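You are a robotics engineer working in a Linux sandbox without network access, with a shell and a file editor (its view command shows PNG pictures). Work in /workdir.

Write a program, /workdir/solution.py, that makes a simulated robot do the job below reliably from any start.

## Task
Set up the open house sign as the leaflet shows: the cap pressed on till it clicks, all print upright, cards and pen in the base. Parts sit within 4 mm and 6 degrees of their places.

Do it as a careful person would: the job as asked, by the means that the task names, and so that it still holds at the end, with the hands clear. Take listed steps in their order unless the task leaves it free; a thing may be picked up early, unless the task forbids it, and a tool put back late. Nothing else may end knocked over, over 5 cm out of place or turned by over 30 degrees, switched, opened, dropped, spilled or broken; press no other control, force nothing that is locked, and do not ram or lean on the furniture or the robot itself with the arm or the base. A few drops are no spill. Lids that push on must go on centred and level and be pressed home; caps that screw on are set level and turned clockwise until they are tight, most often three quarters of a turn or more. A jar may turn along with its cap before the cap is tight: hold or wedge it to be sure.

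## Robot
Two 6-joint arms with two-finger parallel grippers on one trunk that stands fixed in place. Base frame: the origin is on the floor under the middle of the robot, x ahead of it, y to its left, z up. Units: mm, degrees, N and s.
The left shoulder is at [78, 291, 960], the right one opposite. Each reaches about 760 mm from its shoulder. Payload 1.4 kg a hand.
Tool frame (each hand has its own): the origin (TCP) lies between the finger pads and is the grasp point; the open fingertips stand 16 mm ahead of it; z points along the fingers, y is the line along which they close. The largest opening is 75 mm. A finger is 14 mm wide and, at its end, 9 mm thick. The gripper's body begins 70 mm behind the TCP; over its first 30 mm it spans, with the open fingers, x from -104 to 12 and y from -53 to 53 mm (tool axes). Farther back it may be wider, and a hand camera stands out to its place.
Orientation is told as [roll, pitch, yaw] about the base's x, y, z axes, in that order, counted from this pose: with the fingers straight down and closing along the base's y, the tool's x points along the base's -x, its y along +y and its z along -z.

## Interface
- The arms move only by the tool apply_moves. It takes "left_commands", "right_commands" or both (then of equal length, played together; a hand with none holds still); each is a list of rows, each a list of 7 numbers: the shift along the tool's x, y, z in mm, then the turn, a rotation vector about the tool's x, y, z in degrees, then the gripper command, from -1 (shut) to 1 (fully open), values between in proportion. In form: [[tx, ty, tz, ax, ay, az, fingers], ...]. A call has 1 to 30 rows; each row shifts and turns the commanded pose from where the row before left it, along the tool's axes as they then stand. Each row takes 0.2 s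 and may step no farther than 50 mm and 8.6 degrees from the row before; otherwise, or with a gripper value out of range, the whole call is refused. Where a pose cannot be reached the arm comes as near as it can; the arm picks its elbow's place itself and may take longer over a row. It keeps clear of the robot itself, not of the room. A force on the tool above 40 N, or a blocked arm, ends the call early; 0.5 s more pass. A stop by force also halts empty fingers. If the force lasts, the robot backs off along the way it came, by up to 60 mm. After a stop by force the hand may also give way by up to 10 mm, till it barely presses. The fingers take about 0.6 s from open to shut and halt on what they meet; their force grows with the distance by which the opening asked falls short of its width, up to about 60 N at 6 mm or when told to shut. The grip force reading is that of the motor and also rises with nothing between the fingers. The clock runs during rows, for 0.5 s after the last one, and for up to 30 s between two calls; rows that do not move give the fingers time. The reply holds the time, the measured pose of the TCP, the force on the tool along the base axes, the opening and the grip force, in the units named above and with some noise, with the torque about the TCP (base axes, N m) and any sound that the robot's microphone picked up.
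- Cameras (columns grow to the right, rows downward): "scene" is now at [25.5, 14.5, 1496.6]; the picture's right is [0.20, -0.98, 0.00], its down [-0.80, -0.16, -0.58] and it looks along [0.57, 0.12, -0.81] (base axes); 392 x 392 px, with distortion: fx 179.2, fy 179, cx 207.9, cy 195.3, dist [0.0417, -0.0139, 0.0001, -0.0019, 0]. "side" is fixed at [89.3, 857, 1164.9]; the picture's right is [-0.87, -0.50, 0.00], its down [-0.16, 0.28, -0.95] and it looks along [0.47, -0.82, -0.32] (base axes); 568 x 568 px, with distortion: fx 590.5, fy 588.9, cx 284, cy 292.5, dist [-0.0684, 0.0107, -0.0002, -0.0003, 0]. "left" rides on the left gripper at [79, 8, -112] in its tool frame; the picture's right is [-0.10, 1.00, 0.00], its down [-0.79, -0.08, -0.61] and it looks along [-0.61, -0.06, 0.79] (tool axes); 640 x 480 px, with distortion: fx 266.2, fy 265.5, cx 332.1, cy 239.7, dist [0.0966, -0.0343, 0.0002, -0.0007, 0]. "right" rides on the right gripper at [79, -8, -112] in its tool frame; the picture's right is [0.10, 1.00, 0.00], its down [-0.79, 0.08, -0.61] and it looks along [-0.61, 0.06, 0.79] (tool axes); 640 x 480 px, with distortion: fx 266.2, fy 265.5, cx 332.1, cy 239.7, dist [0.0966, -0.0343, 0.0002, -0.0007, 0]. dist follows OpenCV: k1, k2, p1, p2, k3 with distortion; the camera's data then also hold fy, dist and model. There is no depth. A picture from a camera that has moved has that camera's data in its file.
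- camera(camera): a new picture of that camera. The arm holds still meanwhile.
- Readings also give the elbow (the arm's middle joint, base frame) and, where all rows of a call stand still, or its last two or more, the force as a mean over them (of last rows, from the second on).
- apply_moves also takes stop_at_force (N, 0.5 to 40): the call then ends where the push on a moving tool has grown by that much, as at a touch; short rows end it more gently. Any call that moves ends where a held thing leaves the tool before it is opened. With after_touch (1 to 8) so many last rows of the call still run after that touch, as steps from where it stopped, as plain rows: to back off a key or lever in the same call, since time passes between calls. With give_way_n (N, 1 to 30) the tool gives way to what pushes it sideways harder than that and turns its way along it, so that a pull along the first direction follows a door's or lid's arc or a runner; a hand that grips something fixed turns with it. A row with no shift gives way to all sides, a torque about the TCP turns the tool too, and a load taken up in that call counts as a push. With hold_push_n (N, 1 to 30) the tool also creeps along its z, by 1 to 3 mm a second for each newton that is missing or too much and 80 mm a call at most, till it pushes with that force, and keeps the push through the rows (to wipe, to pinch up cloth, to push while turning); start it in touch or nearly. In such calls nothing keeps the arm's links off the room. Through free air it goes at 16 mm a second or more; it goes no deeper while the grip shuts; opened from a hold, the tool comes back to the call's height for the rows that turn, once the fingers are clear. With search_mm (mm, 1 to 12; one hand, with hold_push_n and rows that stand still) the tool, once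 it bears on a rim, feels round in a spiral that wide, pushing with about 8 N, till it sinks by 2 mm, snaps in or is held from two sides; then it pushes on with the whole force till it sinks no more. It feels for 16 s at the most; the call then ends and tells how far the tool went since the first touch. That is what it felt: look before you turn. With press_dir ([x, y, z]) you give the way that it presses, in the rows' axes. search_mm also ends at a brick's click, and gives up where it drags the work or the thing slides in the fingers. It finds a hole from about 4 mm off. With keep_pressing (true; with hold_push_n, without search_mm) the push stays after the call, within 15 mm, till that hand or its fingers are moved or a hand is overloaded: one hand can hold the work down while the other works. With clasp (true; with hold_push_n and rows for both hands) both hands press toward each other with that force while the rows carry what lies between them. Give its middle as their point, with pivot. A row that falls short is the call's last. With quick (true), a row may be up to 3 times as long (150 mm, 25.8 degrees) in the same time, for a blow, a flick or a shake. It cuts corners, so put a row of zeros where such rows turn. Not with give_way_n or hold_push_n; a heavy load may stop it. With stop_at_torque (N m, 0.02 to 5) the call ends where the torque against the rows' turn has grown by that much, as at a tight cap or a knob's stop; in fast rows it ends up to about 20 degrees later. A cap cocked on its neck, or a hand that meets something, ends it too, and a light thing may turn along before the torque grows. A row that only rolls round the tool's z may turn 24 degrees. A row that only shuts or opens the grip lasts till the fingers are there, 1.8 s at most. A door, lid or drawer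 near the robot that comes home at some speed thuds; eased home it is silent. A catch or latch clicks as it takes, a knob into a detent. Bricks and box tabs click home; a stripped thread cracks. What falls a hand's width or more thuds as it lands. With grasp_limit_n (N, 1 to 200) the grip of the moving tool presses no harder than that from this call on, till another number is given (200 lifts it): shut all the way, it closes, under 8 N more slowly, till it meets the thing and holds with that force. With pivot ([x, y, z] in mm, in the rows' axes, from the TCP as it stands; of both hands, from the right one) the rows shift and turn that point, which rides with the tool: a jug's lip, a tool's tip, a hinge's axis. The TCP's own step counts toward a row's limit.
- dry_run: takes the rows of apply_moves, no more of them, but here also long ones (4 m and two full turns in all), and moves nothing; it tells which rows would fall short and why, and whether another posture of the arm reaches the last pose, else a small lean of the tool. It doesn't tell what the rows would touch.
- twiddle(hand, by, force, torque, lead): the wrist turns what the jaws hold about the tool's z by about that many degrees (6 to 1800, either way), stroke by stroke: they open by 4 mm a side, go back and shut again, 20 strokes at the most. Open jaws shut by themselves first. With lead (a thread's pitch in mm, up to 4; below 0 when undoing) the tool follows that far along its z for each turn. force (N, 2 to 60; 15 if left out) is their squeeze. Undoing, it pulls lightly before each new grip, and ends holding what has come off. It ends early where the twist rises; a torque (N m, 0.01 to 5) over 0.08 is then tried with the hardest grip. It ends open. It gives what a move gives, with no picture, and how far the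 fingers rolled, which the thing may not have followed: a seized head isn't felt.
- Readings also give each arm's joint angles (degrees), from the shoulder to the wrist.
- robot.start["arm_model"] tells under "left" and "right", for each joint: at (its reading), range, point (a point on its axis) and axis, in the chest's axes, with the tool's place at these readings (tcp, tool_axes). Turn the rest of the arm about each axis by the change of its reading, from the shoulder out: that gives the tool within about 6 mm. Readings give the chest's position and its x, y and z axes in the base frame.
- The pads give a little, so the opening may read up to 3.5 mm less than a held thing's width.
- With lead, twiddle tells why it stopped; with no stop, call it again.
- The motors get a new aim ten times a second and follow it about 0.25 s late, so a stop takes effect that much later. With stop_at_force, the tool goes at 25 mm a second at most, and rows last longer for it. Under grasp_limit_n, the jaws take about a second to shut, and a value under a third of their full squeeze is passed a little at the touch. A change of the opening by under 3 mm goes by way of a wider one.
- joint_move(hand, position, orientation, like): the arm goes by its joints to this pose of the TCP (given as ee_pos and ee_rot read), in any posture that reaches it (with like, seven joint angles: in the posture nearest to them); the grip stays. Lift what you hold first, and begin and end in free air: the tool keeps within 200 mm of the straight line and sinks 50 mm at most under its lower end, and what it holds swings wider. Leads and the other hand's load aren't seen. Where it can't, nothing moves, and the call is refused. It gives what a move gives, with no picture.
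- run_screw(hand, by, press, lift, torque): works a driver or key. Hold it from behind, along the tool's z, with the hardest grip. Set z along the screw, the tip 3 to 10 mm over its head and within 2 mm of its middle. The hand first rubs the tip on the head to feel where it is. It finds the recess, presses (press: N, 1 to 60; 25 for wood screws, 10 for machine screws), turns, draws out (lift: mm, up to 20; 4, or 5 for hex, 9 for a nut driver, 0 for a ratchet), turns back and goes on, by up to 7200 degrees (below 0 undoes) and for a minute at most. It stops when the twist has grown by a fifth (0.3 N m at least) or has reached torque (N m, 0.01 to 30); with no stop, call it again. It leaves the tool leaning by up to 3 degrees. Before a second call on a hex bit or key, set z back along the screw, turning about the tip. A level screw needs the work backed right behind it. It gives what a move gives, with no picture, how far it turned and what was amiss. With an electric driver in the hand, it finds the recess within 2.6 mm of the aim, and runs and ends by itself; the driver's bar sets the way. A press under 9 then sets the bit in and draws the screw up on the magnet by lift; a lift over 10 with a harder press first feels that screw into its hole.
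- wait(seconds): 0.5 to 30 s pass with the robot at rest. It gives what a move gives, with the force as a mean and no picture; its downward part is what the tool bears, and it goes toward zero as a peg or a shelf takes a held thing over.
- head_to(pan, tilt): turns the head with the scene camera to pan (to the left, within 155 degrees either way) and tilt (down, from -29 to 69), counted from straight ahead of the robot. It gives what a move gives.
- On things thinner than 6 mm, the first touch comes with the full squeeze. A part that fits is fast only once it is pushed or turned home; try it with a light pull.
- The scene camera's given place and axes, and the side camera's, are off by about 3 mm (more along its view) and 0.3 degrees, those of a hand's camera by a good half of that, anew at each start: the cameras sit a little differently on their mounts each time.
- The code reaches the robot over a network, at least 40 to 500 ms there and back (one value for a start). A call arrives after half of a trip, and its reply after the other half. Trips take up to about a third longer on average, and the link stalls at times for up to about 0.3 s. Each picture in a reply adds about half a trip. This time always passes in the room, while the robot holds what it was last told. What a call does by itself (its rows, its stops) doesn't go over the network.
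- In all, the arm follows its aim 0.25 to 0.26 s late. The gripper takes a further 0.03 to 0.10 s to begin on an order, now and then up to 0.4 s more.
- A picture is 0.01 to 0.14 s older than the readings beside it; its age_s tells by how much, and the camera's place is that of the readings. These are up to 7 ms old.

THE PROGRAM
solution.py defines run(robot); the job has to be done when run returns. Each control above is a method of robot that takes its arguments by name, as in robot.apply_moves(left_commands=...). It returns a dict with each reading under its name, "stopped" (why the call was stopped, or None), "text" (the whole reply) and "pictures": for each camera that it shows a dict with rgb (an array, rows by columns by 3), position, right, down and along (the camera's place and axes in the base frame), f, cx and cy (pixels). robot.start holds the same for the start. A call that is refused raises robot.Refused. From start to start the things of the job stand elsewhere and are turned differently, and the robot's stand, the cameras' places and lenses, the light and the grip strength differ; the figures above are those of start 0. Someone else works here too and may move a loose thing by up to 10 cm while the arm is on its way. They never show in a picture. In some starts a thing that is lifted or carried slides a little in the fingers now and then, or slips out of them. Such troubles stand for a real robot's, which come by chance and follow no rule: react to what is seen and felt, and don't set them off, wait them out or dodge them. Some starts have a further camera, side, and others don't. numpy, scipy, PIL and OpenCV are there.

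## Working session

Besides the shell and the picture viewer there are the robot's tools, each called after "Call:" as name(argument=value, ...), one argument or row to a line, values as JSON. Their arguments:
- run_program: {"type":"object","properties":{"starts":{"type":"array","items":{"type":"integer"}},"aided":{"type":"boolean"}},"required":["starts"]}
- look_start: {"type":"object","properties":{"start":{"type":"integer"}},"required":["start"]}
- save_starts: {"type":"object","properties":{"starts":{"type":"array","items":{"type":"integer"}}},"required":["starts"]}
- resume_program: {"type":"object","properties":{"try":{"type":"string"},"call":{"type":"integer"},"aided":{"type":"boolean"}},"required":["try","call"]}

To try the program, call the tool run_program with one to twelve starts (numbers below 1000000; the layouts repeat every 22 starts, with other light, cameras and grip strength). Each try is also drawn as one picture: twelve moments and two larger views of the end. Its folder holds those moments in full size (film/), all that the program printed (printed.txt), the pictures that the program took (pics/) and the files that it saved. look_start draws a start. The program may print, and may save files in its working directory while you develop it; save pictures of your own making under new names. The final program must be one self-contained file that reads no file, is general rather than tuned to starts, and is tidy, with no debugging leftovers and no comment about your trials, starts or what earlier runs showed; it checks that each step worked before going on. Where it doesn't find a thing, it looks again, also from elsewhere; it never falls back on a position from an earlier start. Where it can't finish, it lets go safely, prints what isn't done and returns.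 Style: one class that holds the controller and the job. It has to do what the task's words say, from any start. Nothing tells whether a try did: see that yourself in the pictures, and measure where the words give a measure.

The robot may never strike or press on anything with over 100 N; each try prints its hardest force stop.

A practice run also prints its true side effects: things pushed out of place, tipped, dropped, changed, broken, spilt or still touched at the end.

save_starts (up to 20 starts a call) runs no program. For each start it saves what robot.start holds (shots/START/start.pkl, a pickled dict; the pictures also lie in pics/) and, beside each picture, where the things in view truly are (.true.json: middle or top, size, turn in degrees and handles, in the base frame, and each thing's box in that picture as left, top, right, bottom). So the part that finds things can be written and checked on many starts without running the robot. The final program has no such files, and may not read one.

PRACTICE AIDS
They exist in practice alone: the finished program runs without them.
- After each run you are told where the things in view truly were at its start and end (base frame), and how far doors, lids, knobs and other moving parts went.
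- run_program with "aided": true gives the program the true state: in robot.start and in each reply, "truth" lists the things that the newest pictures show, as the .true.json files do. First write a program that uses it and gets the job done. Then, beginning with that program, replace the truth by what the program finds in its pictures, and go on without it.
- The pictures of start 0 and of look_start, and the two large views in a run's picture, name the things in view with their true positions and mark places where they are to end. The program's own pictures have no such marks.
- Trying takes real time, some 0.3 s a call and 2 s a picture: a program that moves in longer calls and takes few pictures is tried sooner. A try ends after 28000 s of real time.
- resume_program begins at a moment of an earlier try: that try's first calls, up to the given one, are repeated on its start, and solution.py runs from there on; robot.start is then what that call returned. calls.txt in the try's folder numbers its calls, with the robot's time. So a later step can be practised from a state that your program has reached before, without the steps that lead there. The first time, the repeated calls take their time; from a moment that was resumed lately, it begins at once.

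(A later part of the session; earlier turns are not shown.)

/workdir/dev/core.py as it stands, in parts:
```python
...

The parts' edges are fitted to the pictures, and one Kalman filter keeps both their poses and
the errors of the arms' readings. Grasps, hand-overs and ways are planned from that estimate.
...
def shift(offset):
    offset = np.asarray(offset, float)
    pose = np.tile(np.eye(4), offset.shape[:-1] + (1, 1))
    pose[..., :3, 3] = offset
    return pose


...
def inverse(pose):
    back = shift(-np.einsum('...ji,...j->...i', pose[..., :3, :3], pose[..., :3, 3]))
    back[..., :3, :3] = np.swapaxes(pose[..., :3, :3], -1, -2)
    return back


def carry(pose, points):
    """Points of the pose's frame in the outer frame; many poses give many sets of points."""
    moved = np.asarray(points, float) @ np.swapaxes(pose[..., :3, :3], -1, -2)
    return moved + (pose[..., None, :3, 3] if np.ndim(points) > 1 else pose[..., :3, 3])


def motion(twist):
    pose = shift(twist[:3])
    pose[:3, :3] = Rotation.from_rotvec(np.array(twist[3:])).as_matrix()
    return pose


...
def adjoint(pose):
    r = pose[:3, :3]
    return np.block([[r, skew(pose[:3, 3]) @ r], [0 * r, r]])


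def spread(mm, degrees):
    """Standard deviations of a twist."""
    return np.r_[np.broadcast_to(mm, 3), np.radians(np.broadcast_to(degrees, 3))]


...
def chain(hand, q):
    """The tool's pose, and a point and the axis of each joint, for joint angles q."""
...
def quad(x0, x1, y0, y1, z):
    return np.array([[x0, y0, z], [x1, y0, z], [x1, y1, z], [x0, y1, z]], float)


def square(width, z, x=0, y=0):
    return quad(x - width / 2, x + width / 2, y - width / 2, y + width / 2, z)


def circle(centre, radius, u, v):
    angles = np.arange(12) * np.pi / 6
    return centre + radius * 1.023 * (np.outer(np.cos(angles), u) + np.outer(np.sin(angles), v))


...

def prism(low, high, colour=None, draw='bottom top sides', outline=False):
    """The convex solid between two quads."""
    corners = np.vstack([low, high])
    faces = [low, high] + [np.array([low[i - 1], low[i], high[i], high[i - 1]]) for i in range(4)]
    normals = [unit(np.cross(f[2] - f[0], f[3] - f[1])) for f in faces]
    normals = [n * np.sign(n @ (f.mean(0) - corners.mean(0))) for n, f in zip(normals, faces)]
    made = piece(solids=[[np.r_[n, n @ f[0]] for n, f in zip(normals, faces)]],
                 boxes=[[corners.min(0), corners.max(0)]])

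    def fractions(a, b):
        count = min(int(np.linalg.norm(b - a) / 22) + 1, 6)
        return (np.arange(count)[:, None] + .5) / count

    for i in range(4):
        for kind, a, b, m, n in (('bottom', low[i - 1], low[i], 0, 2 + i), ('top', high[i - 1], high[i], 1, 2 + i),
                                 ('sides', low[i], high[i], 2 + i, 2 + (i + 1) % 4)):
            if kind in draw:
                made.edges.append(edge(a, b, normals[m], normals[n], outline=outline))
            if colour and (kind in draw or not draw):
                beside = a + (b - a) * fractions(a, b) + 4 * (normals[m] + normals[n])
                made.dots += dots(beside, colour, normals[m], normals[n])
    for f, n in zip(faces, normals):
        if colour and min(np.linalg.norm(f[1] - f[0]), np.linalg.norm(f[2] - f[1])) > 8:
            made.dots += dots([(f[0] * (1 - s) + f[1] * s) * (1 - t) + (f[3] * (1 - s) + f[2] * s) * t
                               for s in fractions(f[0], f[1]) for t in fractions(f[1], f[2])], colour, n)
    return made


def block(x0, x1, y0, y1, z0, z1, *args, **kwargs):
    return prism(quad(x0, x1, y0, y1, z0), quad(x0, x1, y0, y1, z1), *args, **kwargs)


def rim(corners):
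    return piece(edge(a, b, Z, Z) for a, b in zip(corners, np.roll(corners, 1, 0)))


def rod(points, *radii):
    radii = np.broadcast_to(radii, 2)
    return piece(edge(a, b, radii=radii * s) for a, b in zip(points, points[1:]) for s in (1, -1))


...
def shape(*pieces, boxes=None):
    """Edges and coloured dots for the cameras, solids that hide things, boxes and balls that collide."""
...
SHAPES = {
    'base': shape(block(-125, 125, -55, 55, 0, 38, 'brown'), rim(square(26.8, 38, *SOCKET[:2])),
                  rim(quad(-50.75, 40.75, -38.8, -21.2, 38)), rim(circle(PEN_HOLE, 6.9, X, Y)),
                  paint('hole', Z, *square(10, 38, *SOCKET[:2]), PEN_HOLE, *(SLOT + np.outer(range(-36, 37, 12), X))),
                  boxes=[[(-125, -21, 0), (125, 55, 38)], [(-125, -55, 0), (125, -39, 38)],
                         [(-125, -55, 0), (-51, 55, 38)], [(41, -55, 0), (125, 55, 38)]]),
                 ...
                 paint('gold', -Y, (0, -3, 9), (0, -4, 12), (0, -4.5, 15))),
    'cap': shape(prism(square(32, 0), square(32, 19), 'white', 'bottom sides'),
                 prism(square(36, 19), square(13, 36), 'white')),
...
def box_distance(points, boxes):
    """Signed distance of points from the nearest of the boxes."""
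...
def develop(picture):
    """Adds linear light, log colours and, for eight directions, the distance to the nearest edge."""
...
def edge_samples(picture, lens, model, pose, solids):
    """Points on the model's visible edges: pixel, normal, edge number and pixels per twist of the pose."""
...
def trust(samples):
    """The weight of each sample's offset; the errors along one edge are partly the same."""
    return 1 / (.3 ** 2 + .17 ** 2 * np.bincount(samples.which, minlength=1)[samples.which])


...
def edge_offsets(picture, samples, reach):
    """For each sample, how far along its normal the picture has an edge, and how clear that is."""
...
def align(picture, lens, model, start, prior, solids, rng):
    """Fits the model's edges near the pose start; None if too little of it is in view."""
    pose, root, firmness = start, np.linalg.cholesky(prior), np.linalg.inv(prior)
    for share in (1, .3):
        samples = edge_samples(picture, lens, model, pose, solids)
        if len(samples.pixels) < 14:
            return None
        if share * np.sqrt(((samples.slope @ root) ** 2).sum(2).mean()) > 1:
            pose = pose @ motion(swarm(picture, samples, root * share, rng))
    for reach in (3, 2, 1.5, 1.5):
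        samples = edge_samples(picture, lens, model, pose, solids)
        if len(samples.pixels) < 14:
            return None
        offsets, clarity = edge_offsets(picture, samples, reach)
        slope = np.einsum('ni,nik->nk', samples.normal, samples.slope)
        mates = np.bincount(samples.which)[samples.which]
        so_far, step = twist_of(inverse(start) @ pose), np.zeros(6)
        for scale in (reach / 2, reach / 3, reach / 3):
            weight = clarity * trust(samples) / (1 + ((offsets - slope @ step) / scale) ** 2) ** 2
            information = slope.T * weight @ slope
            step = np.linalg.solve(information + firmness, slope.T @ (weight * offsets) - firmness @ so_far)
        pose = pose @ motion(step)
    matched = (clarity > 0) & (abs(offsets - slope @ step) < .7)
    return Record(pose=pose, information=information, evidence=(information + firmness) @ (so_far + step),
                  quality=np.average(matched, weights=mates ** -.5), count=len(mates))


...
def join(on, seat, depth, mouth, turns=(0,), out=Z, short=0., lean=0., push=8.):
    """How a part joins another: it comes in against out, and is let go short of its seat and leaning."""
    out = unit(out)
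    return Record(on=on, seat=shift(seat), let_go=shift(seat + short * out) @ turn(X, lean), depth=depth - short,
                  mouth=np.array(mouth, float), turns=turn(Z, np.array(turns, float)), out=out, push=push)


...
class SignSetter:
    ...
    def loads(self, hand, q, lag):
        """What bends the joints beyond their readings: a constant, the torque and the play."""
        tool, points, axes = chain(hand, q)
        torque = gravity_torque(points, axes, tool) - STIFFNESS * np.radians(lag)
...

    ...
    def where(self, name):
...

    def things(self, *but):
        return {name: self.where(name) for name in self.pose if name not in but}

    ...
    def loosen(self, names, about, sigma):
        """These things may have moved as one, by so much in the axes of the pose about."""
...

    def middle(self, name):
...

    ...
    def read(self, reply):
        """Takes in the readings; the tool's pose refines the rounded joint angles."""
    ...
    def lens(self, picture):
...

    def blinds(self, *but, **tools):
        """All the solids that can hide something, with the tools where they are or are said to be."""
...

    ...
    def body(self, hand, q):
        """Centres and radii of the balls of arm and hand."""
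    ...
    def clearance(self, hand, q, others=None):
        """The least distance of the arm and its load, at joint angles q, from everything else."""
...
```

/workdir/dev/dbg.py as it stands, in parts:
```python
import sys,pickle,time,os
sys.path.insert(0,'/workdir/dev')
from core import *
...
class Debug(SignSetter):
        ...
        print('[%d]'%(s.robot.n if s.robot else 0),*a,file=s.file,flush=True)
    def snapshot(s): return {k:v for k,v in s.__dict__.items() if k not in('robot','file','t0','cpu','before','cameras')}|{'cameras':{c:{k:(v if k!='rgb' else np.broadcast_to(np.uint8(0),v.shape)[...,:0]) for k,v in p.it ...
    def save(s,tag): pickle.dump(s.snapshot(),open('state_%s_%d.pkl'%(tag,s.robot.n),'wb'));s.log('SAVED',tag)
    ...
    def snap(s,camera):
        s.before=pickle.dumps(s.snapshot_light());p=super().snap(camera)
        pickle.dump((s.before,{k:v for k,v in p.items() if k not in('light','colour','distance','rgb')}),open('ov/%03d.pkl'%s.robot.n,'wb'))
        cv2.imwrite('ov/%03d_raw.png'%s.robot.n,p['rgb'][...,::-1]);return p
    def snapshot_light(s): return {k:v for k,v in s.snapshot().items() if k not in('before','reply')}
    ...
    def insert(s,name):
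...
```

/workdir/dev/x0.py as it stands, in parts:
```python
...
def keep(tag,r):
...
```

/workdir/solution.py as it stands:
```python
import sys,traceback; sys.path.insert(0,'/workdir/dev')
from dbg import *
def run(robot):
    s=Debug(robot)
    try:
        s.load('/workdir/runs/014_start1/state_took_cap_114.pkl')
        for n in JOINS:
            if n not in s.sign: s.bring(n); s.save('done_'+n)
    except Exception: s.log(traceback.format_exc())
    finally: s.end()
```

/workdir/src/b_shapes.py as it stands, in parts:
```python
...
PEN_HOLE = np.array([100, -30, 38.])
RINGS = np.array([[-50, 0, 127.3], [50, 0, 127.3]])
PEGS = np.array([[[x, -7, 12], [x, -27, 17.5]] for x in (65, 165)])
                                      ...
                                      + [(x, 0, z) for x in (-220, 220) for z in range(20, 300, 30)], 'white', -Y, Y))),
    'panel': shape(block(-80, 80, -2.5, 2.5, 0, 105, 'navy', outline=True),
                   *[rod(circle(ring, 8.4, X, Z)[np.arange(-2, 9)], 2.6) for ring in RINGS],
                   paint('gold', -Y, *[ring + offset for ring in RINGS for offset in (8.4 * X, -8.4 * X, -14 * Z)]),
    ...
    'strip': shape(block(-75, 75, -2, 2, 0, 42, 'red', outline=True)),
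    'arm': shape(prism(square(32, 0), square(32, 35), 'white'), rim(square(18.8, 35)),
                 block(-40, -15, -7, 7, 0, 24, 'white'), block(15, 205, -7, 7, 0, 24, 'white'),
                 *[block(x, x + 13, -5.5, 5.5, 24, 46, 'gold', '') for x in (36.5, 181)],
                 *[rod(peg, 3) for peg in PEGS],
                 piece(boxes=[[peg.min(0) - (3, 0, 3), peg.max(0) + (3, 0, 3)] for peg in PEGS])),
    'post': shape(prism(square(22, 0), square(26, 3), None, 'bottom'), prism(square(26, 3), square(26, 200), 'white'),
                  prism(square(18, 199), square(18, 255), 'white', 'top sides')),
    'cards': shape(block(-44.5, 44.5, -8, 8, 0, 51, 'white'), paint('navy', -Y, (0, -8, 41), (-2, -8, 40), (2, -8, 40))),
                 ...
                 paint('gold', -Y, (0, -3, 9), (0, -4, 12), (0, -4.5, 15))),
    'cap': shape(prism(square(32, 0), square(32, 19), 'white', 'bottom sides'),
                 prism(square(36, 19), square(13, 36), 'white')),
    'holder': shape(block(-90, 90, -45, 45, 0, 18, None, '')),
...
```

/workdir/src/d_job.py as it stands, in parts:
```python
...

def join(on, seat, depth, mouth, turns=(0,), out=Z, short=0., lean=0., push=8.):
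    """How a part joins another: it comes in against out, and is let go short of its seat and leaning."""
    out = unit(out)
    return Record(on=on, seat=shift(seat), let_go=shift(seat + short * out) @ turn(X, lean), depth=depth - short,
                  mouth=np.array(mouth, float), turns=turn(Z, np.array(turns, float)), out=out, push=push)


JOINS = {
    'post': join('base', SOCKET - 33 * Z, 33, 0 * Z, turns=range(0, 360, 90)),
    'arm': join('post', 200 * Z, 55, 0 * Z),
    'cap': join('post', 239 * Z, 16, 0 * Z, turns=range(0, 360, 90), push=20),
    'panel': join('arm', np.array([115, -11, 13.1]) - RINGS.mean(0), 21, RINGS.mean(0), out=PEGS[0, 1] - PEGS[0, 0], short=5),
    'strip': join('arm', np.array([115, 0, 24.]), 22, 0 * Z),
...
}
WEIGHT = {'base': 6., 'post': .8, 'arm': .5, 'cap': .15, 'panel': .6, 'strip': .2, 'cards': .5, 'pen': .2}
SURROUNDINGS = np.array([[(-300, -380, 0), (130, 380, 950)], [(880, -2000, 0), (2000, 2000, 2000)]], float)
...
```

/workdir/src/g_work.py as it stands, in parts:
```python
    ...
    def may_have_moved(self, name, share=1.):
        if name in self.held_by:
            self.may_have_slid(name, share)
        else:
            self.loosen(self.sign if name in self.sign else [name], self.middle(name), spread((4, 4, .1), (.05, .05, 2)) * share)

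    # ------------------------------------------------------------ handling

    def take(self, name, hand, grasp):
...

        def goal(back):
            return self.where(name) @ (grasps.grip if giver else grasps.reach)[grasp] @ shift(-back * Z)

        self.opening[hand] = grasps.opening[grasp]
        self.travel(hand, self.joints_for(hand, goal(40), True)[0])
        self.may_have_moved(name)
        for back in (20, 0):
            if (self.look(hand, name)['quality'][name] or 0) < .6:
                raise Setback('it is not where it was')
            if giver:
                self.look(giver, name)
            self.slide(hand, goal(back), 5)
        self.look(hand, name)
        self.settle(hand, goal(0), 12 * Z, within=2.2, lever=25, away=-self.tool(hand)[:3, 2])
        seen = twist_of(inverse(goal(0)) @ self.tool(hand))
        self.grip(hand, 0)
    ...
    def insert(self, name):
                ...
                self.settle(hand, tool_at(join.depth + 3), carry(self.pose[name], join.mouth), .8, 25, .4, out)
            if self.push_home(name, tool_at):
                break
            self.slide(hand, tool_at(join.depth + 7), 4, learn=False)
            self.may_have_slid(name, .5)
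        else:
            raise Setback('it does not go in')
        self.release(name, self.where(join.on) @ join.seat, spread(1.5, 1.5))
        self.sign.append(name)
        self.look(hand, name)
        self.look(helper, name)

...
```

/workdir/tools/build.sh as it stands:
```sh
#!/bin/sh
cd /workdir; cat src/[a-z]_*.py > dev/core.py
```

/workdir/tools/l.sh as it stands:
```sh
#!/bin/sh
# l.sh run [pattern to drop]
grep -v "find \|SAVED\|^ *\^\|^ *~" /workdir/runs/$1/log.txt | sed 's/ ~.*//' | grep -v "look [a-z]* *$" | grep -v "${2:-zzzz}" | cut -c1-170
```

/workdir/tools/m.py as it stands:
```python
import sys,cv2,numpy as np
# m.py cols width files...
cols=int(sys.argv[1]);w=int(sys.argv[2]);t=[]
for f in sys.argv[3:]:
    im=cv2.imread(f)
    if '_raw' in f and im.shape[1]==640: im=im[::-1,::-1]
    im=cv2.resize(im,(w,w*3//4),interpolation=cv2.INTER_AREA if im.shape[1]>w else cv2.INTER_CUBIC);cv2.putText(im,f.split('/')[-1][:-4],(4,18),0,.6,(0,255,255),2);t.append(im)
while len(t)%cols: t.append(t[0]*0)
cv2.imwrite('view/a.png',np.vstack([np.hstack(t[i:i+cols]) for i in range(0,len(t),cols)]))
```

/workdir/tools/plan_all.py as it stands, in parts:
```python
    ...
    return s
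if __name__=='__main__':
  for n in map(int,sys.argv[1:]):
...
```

View /workdir/view/a.png

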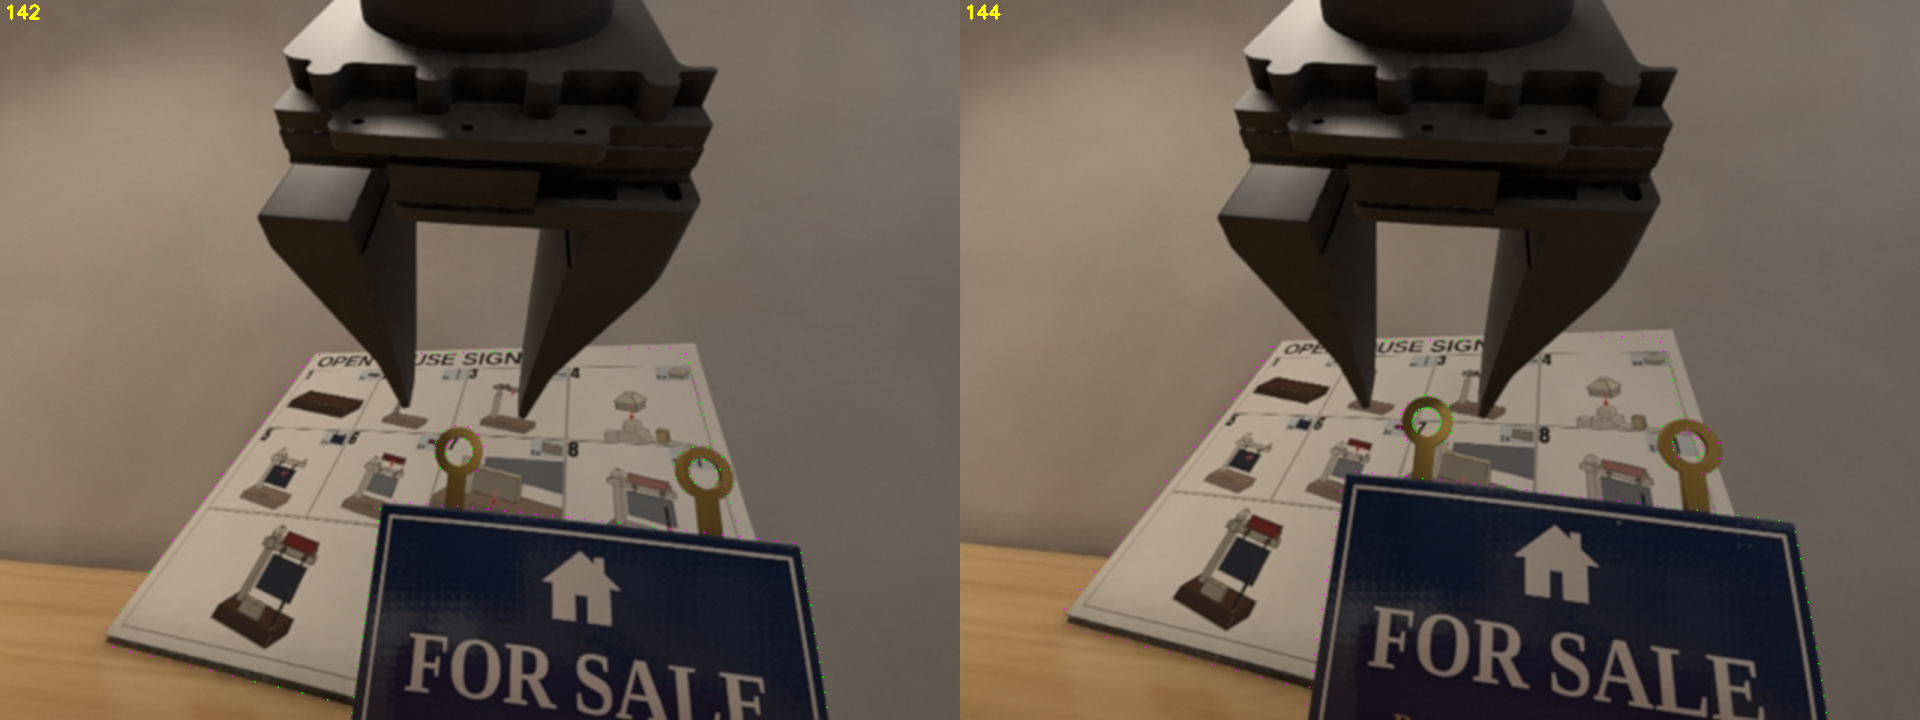

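```bash
cd /workdir; cat > tools/cal.py <<'EOF'
import sys;sys.path.insert(0,'/workdir/dev')
from dbg import *
import glob
def panel(w=80,h=105,t=2.5,rx=50,rz=127.3,R=8.4,r=2.6,sw=3):
    RG=np.array([[-rx,0,rz],[rx,0,rz]])
    return shape(block(-w,w,-t,t,0,h,None,outline=True),*[rod(circle(g,R,X,Z)[np.arange(-2,9)],r) for g in RG],*[rod([g-21*Z,g-12*Z],sw) for g in RG])
def post(w=26,f=22,c=3,sh=200,t=18,tc=2,tw=15):
    return shape(prism(square(f,0),square(w,c),None,'bottom'),prism(square(w,c),square(w,sh)),prism(square(t,199),square(t,255-tc),None,'top sides'),prism(square(t,255-tc),square(tw,255),None,'top'))
def arm(s=32,h=35,hole=18.8,x0=-40,x1=205,t=7,bh=24,px=65,py=-27,pz0=12,pz1=17.5,pr=3,pd=100):
    P=np.array([[[x,-7,pz0],[x,py,pz1]] for x in (px,px+pd)])
    return shape(prism(square(s,0),square(s,h)),rim(square(hole,h)),block(x0,-15,-t,t,0,bh),block(15,x1,-t,t,0,bh),*[block(x,x+13,-5.5,5.5,24,46,None,'') for x in (36.5,181)],*[rod(p,pr) for p in P])
def cap(s=32,h=19,w=36,e=2,t=13):
    return shape(prism(square(s,0),square(s,h),None,'bottom sides'),prism(square(w,h),square(w,h+e),None),prism(square(w,h+e),square(t,36),None,'top sides'))
def base(l=125,d=55,h=38,so=26.8,sx=-90,sy=22,a=-50.75,b=40.75,c=-38.8,e=-21.2,px=100,py=-30,pr=6.9):
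    return shape(block(-l,l,-d,d,0,h),rim(square(so,h,sx,sy)),rim(quad(a,b,c,e,h)),rim(circle(np.array([px,py,h]),pr,X,Y)))
def cards(l=44.5,t=8,h=51): return shape(block(-l,l,-t,t,0,h))
def strip(l=75,t=2,h=42): return shape(block(-l,l,-t,t,0,h,outline=True))
class R: pass
def load(f):
    st,p=pickle.load(open(f,'rb'));s=SignSetter.__new__(SignSetter);s.__dict__.update(pickle.loads(st))
    p['rgb']=cv2.imread(f[:-4]+'_raw.png')[...,::-1].copy();return s,develop(p)
if __name__=='__main__':
  name=sys.argv[1];f=globals()[name];code=f.__code__;keys=code.co_varnames[:code.co_argcount];th=np.array(f.__defaults__,float);th0=th.copy()
  fixed=sys.argv[2].split(',');data=[]
  for run in sys.argv[3:]:
    for g in sorted(glob.glob(f'/workdir/runs/{run}/ov/*.pkl')):
        s,p=load(g)
        if name not in s.pose or p['camera']=='scene': continue
        L=s.lens(p);M=s.where(name);d=np.linalg.norm(carry(M,SHAPES[name].centre)-L[:3,3])
        if d>300: continue
        root=adjoint(inverse(M)@s.middle(name))*spread(2,1.2);bl=s.blinds(name)
        fit=align(p,L,f(*th),M,root@root.T,bl,s.rng)
        if fit and fit.quality>.5 and fit.count>50: data.append([{k:v for k,v in p.items() if k not in('distance','colour')},L,fit.pose,bl,root])
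  print(len(data),'pictures')
  for it in range(7):
    n=len(th);A=np.diag([1e6 if k in fixed else .3 for k in keys]);b=A@(th0-th);ms=[f(*th)]+[f(*(th+1e-4*e)) for e in np.eye(n)];Q=[];keep=[]
    for D in data:
        p,L,M,bl,root=D;S=[edge_samples(p,L,m,M,bl) for m in ms]
        if len({len(x.pixels) for x in S})>1 or len(S[0].pixels)<20: continue
        e=S[0];o,c=edge_offsets(p,e,3 if it<3 else 1.5)
        J=np.c_[np.stack([((x.pixels-e.pixels)*e.normal).sum(1)/1e-4 for x in S[1:]],1),np.einsum('ni,nik->nk',e.normal,e.slope)]
        w=c*trust(e)/(1+(o/(1.5 if it<3 else .6))**2)**2;H=J.T*w@J;g=J.T@(w*o);Hp=np.linalg.inv(H[n:,n:]+np.linalg.inv(root@root.T))
        A=A+H[:n,:n]-H[:n,n:]@Hp@H[n:,:n];b=b+g[:n]-H[:n,n:]@Hp@g[n:];keep.append((D,Hp,g,H));Q.append(np.mean((c>0)&(abs(o)<.7)))
    d=np.linalg.solve(A,b);th+=d
    for D,Hp,g,H in keep: D[2]=D[2]@motion(Hp@(g[n:]-H[n:,:n]@d))
    if it in(0,6): print('Q %.3f'%np.mean(Q),' '.join('%s=%.2f(%.2f)'%x for x in zip(keys,th,np.sqrt(np.diag(np.linalg.inv(A))))))
EOF
export OMP_NUM_THREADS=1; (python3 tools/cal.py panel w 014_start1 015_start1; python3 tools/cal.py post x 014_start1 015_start1;python3 tools/cal.py cap x 014_start1 015_start1) > /tmp/a.txt 2>&1 & (python3 tools/cal.py arm x0,x1 014_start1 015_start1; python3 tools/cal.py base l 014_start1 015_start1) >/tmp/b.txt 2>&1; wait; cat /tmp/a.txt /tmp/b.txt
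```

```text
2 pictures
Q 0.663 w=80.00(0.00) h=104.71(0.96) t=1.19(0.46) rx=49.81(0.13) rz=127.44(0.95) R=8.31(0.03) r=2.52(0.02) sw=3.82(0.13)
Q 0.953 w=80.00(0.00) h=104.67(0.96) t=0.98(0.49) rx=49.79(0.14) rz=127.63(0.95) R=8.29(0.04) r=2.47(0.03) sw=4.12(0.05)
29 pictures
Q 0.868 w=25.92(0.05) f=22.93(0.94) c=2.11(0.50) sh=199.95(0.16) t=17.88(0.05) tc=2.01(0.05) tw=15.01(0.13)
Q 0.885 w=25.89(0.05) f=21.50(1.60) c=0.89(0.32) sh=200.11(0.17) t=17.83(0.05) tc=2.01(0.06) tw=15.11(0.17)
20 pictures
Q 0.632 s=31.94(0.06) h=18.81(0.05) w=35.68(0.07) e=1.72(0.05) t=12.95(0.10)
Q 0.808 s=31.92(0.06) h=18.69(0.06) w=35.53(0.07) e=1.24(0.04) t=12.89(0.10)
32 pictures
Q 0.813 s=32.01(0.03) h=34.88(0.05) hole=19.07(0.05) x0=-40.00(0.00) x1=205.00(0.00) t=6.95(0.01) bh=23.74(0.03) px=64.98(0.17) py=-27.08(1.76) pz0=12.23(0.10) pz1=17.22(0.50) pr=2.83(0.03) pd=99.80(0.41)
Q 0.836 s=31.92(0.03) h=34.77(0.05) hole=19.13(0.05) x0=-40.00(0.00) x1=205.00(0.00) t=6.91(0.01) bh=23.56(0.04) px=64.28(0.18) py=-27.01(1.77) pz0=12.36(0.12) pz1=17.46(0.46) pr=2.80(0.03) pd=99.67(0.43)
14 pictures
Q 0.900 l=125.00(0.00) d=54.85(0.10) h=37.81(0.12) so=26.83(0.07) sx=-90.25(0.08) sy=22.06(0.07) a=-50.94(0.13) b=40.37(0.27) c=-38.88(0.10) e=-20.85(0.08) px=99.80(0.33) py=-29.73(0.41) pr=6.79(0.18)
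Q 0.927 l=125.00(0.00) d=54.72(0.10) h=37.61(0.12) so=26.74(0.07) sx=-90.40(0.08) sy=22.03(0.08) a=-51.19(0.13) b=39.99(0.28) c=-38.77(0.10) e=-20.66(0.08) px=99.62(0.34) py=-29.64(0.42) pr=6.78(0.19)
```

```bash
cd /workdir; python3 - <<'EOF'
p='/workdir/src/b_shapes.py'; s=open(p).read()
s=s.replace("RINGS = np.array([[-50, 0, 127.3], [50, 0, 127.3]])","RINGS = np.array([[-50, 0, 127.], [50, 0, 127.]])")
s=s.replace("""shape(block(-80, 80, -2.5, 2.5, 0, 105, 'navy', outline=True),
                   *[rod(circle(ring, 8.4, X, Z)[np.arange(-2, 9)], 2.6) for ring in RINGS],""","""shape(block(-80, 80, -1.5, 1.5, 0, 104.5, 'navy', outline=True),
                   *[rod(circle(ring, 8.3, X, Z)[np.arange(-2, 9)], 2.5) for ring in RINGS],
                   *[rod([ring - 21 * Z, ring - 12 * Z], 4) for ring in RINGS],""")
s=s.replace("""shape(prism(square(22, 0), square(26, 3), None, 'bottom'), prism(square(26, 3), square(26, 200), 'white'),
                  prism(square(18, 199), square(18, 255), 'white', 'top sides')),""","""shape(prism(square(22.5, 0), square(25.9, 2), None, 'bottom'), prism(square(25.9, 2), square(25.9, 200), 'white'),
                  prism(square(17.9, 199), square(17.9, 253), 'white', 'top sides'),
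                  prism(square(17.9, 253), square(15, 255), None, 'top')),""")
s=s.replace("""prism(square(32, 0), square(32, 19), 'white', 'bottom sides'),
                 prism(square(36, 19), square(13, 36), 'white')),""","""prism(square(32, 0), square(32, 19), 'white', 'bottom sides'), prism(square(35.7, 18.8), square(35.7, 20.3)),
                 prism(square(35.7, 20.3), square(13, 36), 'white', 'top sides')),""")
s=s.replace("rim(square(18.8, 35))","rim(square(19, 35))").replace("-7, 7, 0, 24, 'white')","-7, 7, 0, 23.7, 'white')").replace("rod(peg, 3)","rod(peg, 2.9)")
open(p,'w').write(s)
p='/workdir/src/g_work.py'; s=open(p).read()
s=s.replace("""        else:
            self.loosen(self.sign if name in self.sign else [name], self.middle(name), spread((4, 4, .1), (.05, .05, 2)) * share)
""","""        elif name in self.sign:
            self.loosen(self.sign, self.middle('base'), spread((2, 2, .1), (.05, .05, 1)) * share)
            self.may_have_rocked(share)
        else:
            self.loosen([name], self.middle(name), spread((4, 4, .2), (.2, .2, 2)) * share)

    def may_have_rocked(self, share=1.):
        \"\"\"Each part of the sign has some play in its join, and takes along those that it bears.\"\"\"
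        for name in self.sign[1:]:
            borne = [each for each in self.sign if name in lineage(each)]
            about = self.where(name) @ shift(JOINS[name].mouth + 12 * Z * (name != 'panel'))
            self.loosen(borne, about, spread(.2, JOINS[name].play) * share)
""")
s=s.replace("        self.sign.append(name)\n","        self.sign.append(name)\n        self.may_have_rocked()\n")
s=s.replace("or 0) < .6:","or 0) < .5:")
open(p,'w').write(s)
p='/workdir/src/d_job.py'; s=open(p).read()
s=s.replace("lean=0., push=8.):","lean=0., push=8., play=.6):").replace("out=out, push=push)","out=out, push=push, play=play)")
s=s.replace("push=20)","push=20, play=.05)").replace("short=5),","short=5,\n                  play=(3, .3, .5)),")
s=s.replace("WEIGHT = {","""

def lineage(name):
    \"\"\"The part and all that bear it.\"\"\"
    return [name] + (lineage(JOINS[name].on) if name in JOINS else [])


WEIGHT = {""")
open(p,'w').write(s)
EOF
sh tools/build.sh; sed -i 's#014_start1/state_took_cap_114#015_start1/state_done_cap_140#' solution.py
```

```text
(no output)
```

Call:
resume_program(
  try="015_start1",
  call=140,
  aided=true,
)

```text
start 1: the program ran to its end; ended at 389 s after 53 calls; force stops 0; side effects: sign arm is still touched; picture: runs/016_start1/film.png
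truly, at the start (base frame, mm): sign base middle [447.0, 206.0, 759.0], turned 17.0 degrees; sign post middle [444.0, 340.0, 753.0], turned -91.0 degrees; sign arm middle [446.0, 463.0, 763.0], turned 11.0 degrees; sign panel middle [571.0, -38.0, 815.0], turned -90.0 degrees; open house strip middle [515.0, -39.0, 767.0], turned -90.0 degrees; business card pack middle [348.0, 40.0, 748.0], turned -99.0 degrees; pen middle [382.0, -113.0, 756.0], turned -107.0 degrees; post cap middle [593.0, 547.0, 758.0], turned -11.0 degrees; pen rest middle [382.0, -113.0, 747.0], turned -107.0 degrees; silk gladiolus middle [474.0, 675.0, 776.0], turned -90.0 degrees; stem rest middle [466.0, 750.0, 759.0], turned -90.0 degrees; silk gladiolus middle [474.0, 750.0, 776.0], turned -90.0 degrees
truly, at the end (base frame, mm): sign base middle [464.0, 166.0, 759.0], turned -9.0 degrees; sign post middle [378.0, 199.0, 873.0], turned 171.0 degrees; sign arm middle [457.0, 176.0, 968.0], turned -11.0 degrees; sign panel middle [509.0, 215.0, 780.0], turned -10.0 degrees; open house strip middle [514.0, -39.0, 767.0], turned -90.0 degrees; business card pack middle [348.0, 40.0, 748.0], turned -99.0 degrees; pen middle [382.0, -113.0, 756.0], turned -107.0 degrees; post cap middle [377.0, 197.0, 1002.0], turned -9.0 degrees; slotted holder middle [542.0, -39.0, 749.0], turned -90.0 degrees; leaflet middle [761.0, 30.0, 873.0], turned -105.0 degrees; pen rest middle [382.0, -113.0, 747.0], turned -107.0 degrees
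truly, parts that move: chandelier switch turns from -24 (shut) to 24 (open) degrees: 24 at the start, 24 to 24 on the way, 24 at the end
```

```bash
cd /workdir; sh tools/l.sh 016_start1 | head -70; r=runs/016_start1/ov; ls $r/*.png | grep -v raw | tr '\n' ' '
```

```text
[140] TAKE panel right 7
[142] look right panel 0.92[-2.5 -2.2  0.4]
[144] look right panel 0.92[-2.5 -2.7  0.5]
[146] look right panel 0.89[-2.5 -2.7  0.5]
[147] settle right True 1 [0.4 0.4 0.5] [0.1 0.1 0. ]
[148] grip right 0 -> 18.8 52.8
[150] look right panel 0.91[-0.9 -2.4  0.5]
[150] in hand [-0.8  0.4 -0.1 -0.1  0.1  0.1] width 18.8 lag [-0.3 -2.4 -1.2  0.6  1.1 -0.8]
[150] INSERT panel
[153] look right panel 0.70[-3.3  2.1  3.9]
[155] watch left from [-143.5  111.9  111.4] doubt 2.56
[156] look left arm 0.59[ 0.1  0.1 -0.1] panel 0.56[-2.6  1.8  2.1]
[156]    offset 40.9 [-0.1  0.8  2.9] [ 3.5 -0.9  1.7] doubt 0.60
[158] look right arm 0.27[ 0.1  0.  -0.1] panel 0.72[-3.2  2.9  3. ]
[158]    offset 25.0 [1.3 0.4 1.4] [ 0.2 -0.4  0. ] doubt 0.65
[159] look left arm 0.60[ 0.3  0.  -0.3] panel 0.48[-3.1  2.9  2.9]
[159]    offset 25.0 [1.2 0.4 1.4] [ 0.2 -0.4  0. ] doubt 0.62
[168] settle right False 9 [-0.4  0.7  1.1] [0.8 0.9 0.8]
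[169] look right arm 0.47[ 0.3  0.  -0.3] panel 0.34[-3.3  3.6  3.9]
[169]    offset 18.7 [-0.1  0.3  1.2] [1.  0.7 0.9] doubt 0.66
[170] look left arm 0.65[ 0.4  0.  -0.4] panel 0.50[-3.2  2.6  3.8]
[170]    offset 18.7 [-0.1  0.3  1.2] [1.  0.7 0.9] doubt 0.65
[179] settle right False 9 [1.1 1.3 1.9] [0.2 0.9 0.6]
[180] look right arm 0.31[ 0.4  0.1 -0.4] panel 0.65[-3.2  3.4  2.8]
[180]    offset 18.9 [1.  0.6 2.1] [0.4 0.9 0.7] doubt 0.64
[181] look left arm 0.70[ 0.5  0.  -0.4] panel 0.49[-3.1  3.4  3.7]
[181]    offset 18.9 [0.9 0.6 2.1] [0.4 0.9 0.7] doubt 0.63
[183] settle right True 2 [-0.   0.2 -0.4] [-0.4  0.8  0.8]
[184] push panel F 0 along 7.5 [  0.3  -3.  -10.8] [-0.4  0.8  0.2] force [11.02, 7.46, 0.61] lag [ 0.2 -2.4  0.4 -1.8  0.6  0.5]
[185] push panel F 0 along 2.0 [ 5.1 -1.5 -5.4] [-0.7 -0.1 -0.9] force [-1.72, -4.51, -1.4] lag [ 0.5  0.4 -0.4 -2.5 -0.1  0.7]
[186] push panel F 0 along -2.7 [  1.8  -2.9 -10.4] [-0.6  0.6 -0.4] force [6.69, 4.36, -0.44] lag [ 0.5 -2.   0.  -1.9 -1.6  0.7]
[187] grip right 40 -> 39.9 0.0
[189] look right panel 0.50[  8.8 -51.2 116.3]
[190] look left panel 0.52[  7.3 -44.3 115.8]
[190] inserted panel TRUE [   8.6   50.9 -120.1] yaw 1 tilt 90 [ 1.4  8.7 -1.2  2.5 -0.3  0.4]
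[190] TAKE strip left 19
[193] Traceback (most recent call last):
  File "solution.py", line 8, in run
    if n not in s.sign: s.bring(n); s.save('done_'+n)
  File "/workdir/dev/core.py", line 1428, in bring
    self.take(name, hand, grasp)
  File "/workdir/dev/dbg.py", line 74, in take
    s.log('TAKE',name,hand,grasp);super().take(name,hand,grasp)
  File "/workdir/dev/core.py", line 1294, in take
    raise Setback('it is not where it was')
core.Setback: it is not where it was

[193] END real 101 cpu 15 sim 388
runs/016_start1/ov/142.png runs/016_start1/ov/144.png runs/016_start1/ov/146.png runs/016_start1/ov/150.png runs/016_start1/ov/153.png runs/016_start1/ov/156.png runs/016_start1/ov/158.png runs/016_start1/ov/159.png runs/016_start1/ov/169.png runs/016_start1/ov/170.png runs/016_start1/ov/180.png runs/016_start1/ov/181.png runs/016_start1/ov/189.png runs/016_start1/ov/190.png runs/016_start1/ov/193.png 
```

```bash
cd /workdir; r=runs/016_start1/ov; python3 tools/m.py 2 900 $r/180.png $r/181.png $r/189.png $r/190.png; sed -n 183,194p runs/016_start1/calls.txt
```

```text
183 370.9 s apply_moves
184 372.7 s apply_moves
185 375.1 s apply_moves
186 377.2 s apply_moves
187 378.6 s apply_moves
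188 381.4 s apply_moves
189 381.5 s camera
190 382.1 s camera
191 387.6 s apply_moves
192 388.4 s apply_moves
193 388.5 s camera
```

View /workdir/view/a.png

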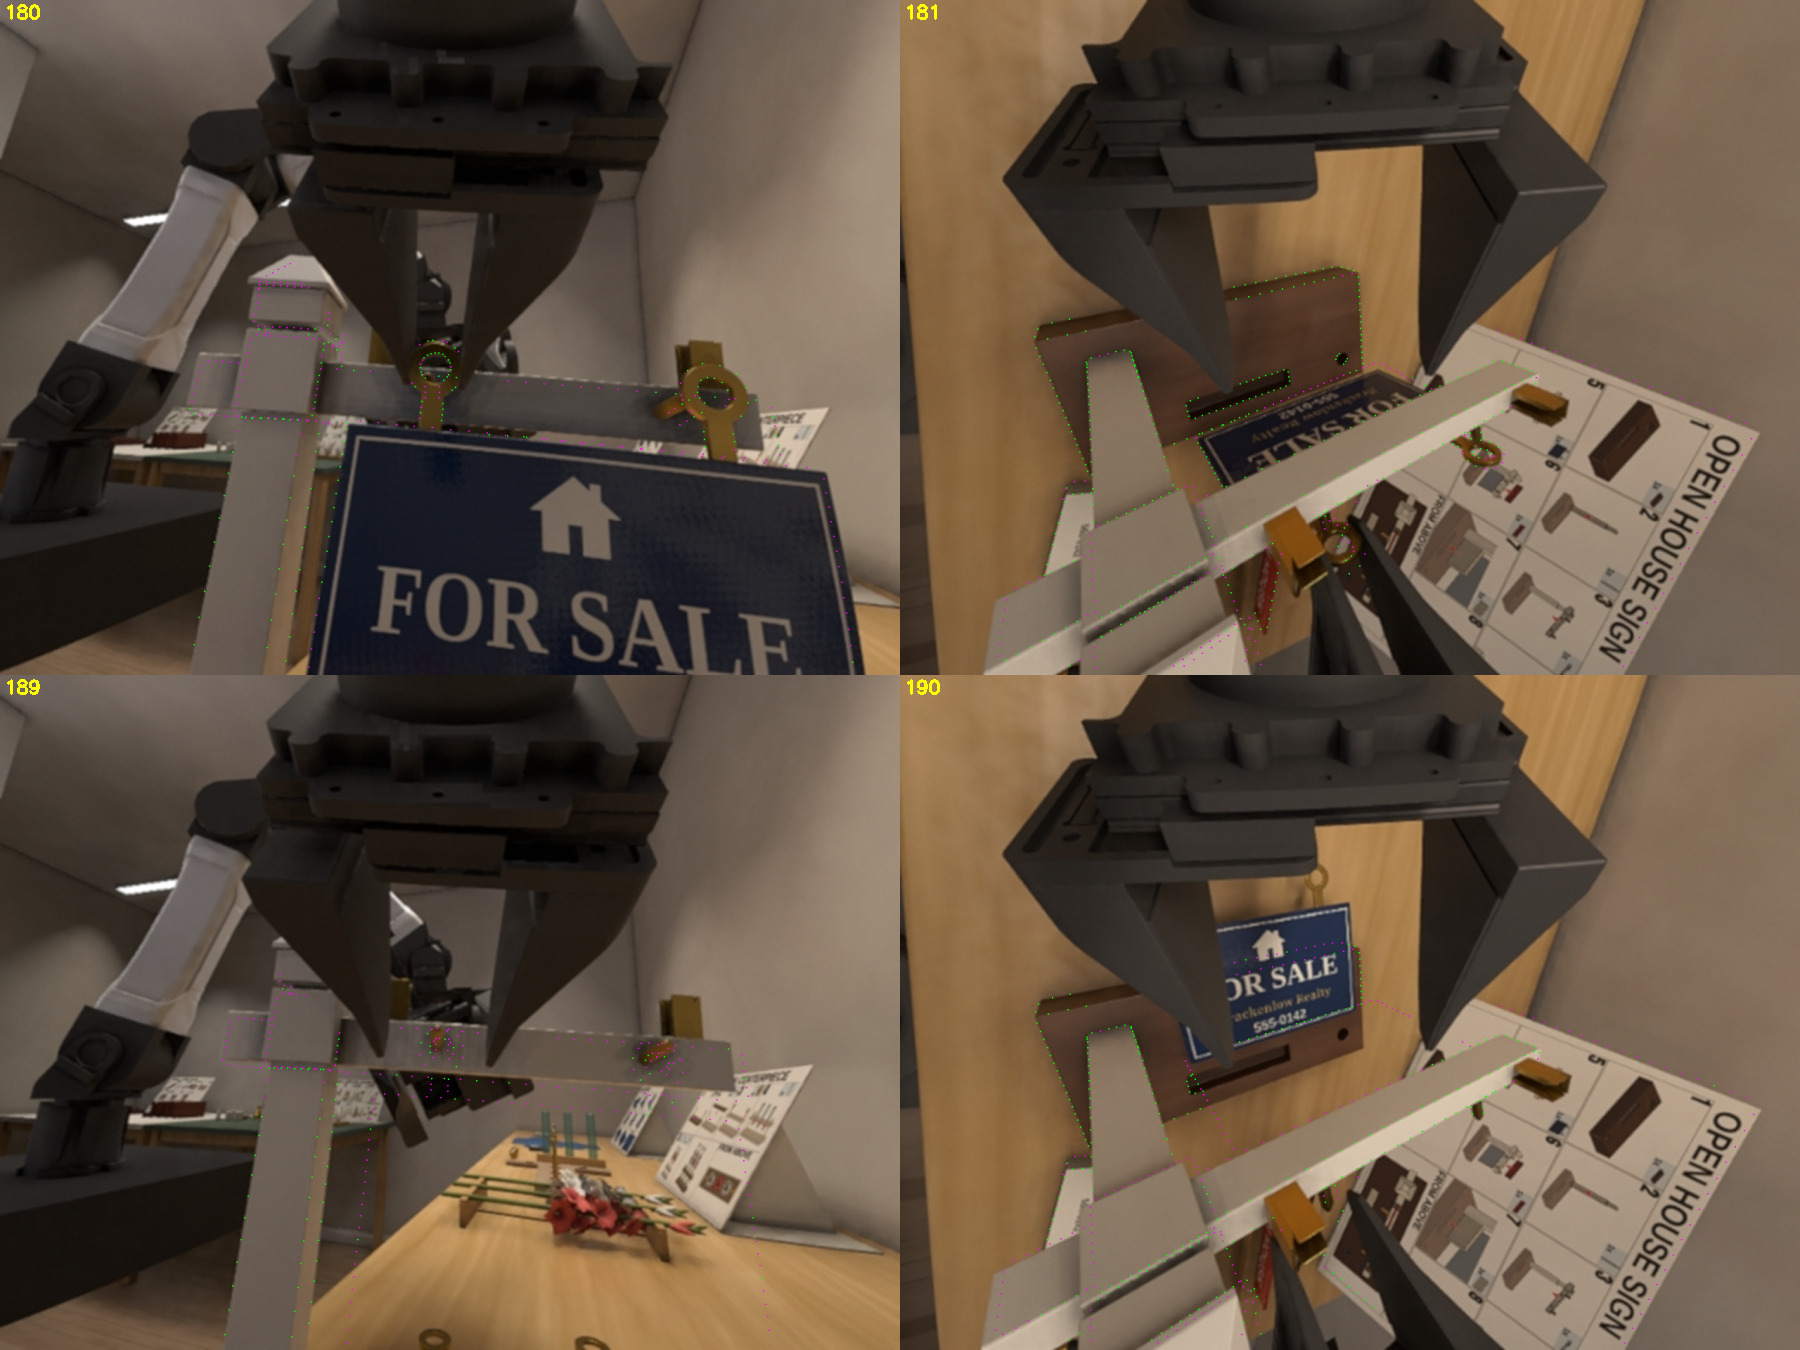

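```bash
cd /workdir; cat > /tmp/t.py <<'EOF'
import sys;sys.path.insert(0,'/workdir/tools')
from cal import *
for n in (158,169,180,193):
    s,p=load(f'/workdir/runs/016_start1/ov/{n}.pkl')
    for h in HANDS: print(n,h,'q',s.q[h],'lag',s.lag(h),'trail',s.trail[h].ravel())
print(s.clearance('left',s.q['left'][None]))
c,r,t=s.body('left',s.q['left'])
for n,M in s.things().items():
    d=box_distance(carry(inverse(M),c),SHAPES[n].boxes)-r;print(n,d.min().round(1),d.argmin(),len(d))
print(c[-7:],r[-7:],chain('left',s.q['left'])[1])
EOF
python3 /tmp/t.py; ls runs/016_start1/film; python3 tools/m.py 2 800 runs/016_start1/ov/193.png $(ls runs/016_start1/film/* | tail -1)
```

```text
158 left q [-23.   16.6 120.2  34.4  32.2  73.6] lag [-0.7  1.5  0.2 -0.6 -1.4  0.2] trail [-0.7 -0.9 -1.1 -0.9 -1.4 -1.1  0.4  1.2  0.7  1.7  1.   0.6]
158 right q [ 41.3  51.6  49.4  31.1  32.8 -43. ] lag [ 0.3  1.5 -1.4  0.7  0.7  0.6] trail [-0.5 -1.2 -1.3 -1.3 -1.2 -0.9  0.3  1.8  0.6  1.3  1.   0.7]
169 left q [-23.2  16.8 120.4  34.4  32.1  73.7] lag [-0.5  1.3  0.  -0.5 -1.3  0.2] trail [-0.7 -0.9 -1.1 -0.9 -1.4 -1.1  0.4  1.2  0.7  1.7  1.   0.6]
169 right q [ 41.4  53.   47.4  31.6  31.3 -42.3] lag [ 0.1  1.6 -1.9  0.7 -1.4  0.4] trail [-0.5 -1.2 -1.7 -1.4 -1.2 -1.   0.3  1.8  0.1  1.2  1.   0.6]
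180 left q [-23.3  16.9 120.5  34.3  32.1  73.7] lag [-0.4  1.2 -0.1 -0.4 -1.3  0.1] trail [-0.7 -0.9 -1.1 -0.9 -1.4 -1.1  0.4  1.2  0.7  1.7  1.   0.6]
180 right q [ 41.5  54.   44.9  33.7  31.8 -42.7] lag [ 0.1  1.1 -0.7 -0.5 -1.3 -1.2] trail [-0.5 -1.2 -1.  -1.5 -1.1 -0.9  0.3  1.7  0.7  1.1  1.   0.8]
193 left q [ 4.1 35.7 89.  39.3 55.5 -0.9] lag [ 25.6  16.8 -22.2   4.2  17.1 -57.7] trail [-0.6 -0.7 -1.4 -0.8 -1.3 -1.4  0.7  1.5  0.6  2.   1.3  0.4]
193 right q [ 38.5  51.3  51.   34.9  32.3 -44.4] lag [ 1.1 -2.1  0.6 -1.7 -1.2 -0.9] trail [-0.5 -1.5 -1.1 -1.7 -1.1 -1.   0.4  1.6  0.7  0.7  1.1  0.8]
[-30.8]
leaflet 223.2 29 51
base 76.6 16 51
panel -14.5 27 51
holder 171.7 0 51
strip 162.7 0 51
arm -30.8 39 51
post 23.1 41 51
cards 171.3 1 51
pen 311.7 1 51
pen rest 301.2 1 51
cap 39.9 41 51
[[ 162.1  301.1 1088.6]
 [ 222.   299.2 1175.6]
 [ 280.7  298.1 1152.5]
 [ 339.3  297.  1129.5]
 [ 398.   295.9 1106.4]
 [ 456.7  294.9 1083.4]
 [ 477.7  295.  1012.4]] [50. 55. 50. 45. 45. 52. 55.] [[  60.   300.   960. ]
 [  79.9  298.6  960. ]
 [ 233.7  287.6 1174.3]
 [ 468.6  270.8 1084. ]
 [ 488.9  269.3 1012.9]
 [ 488.9  269.3 1012.9]]
00_224s.png
01_240s.png
02_252s.png
03_269s.png
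04_285s.png
05_302s.png
06_302s.png
07_326s.png
08_344s.png
09_363s.png
10_382s.png
11_389s.png
```

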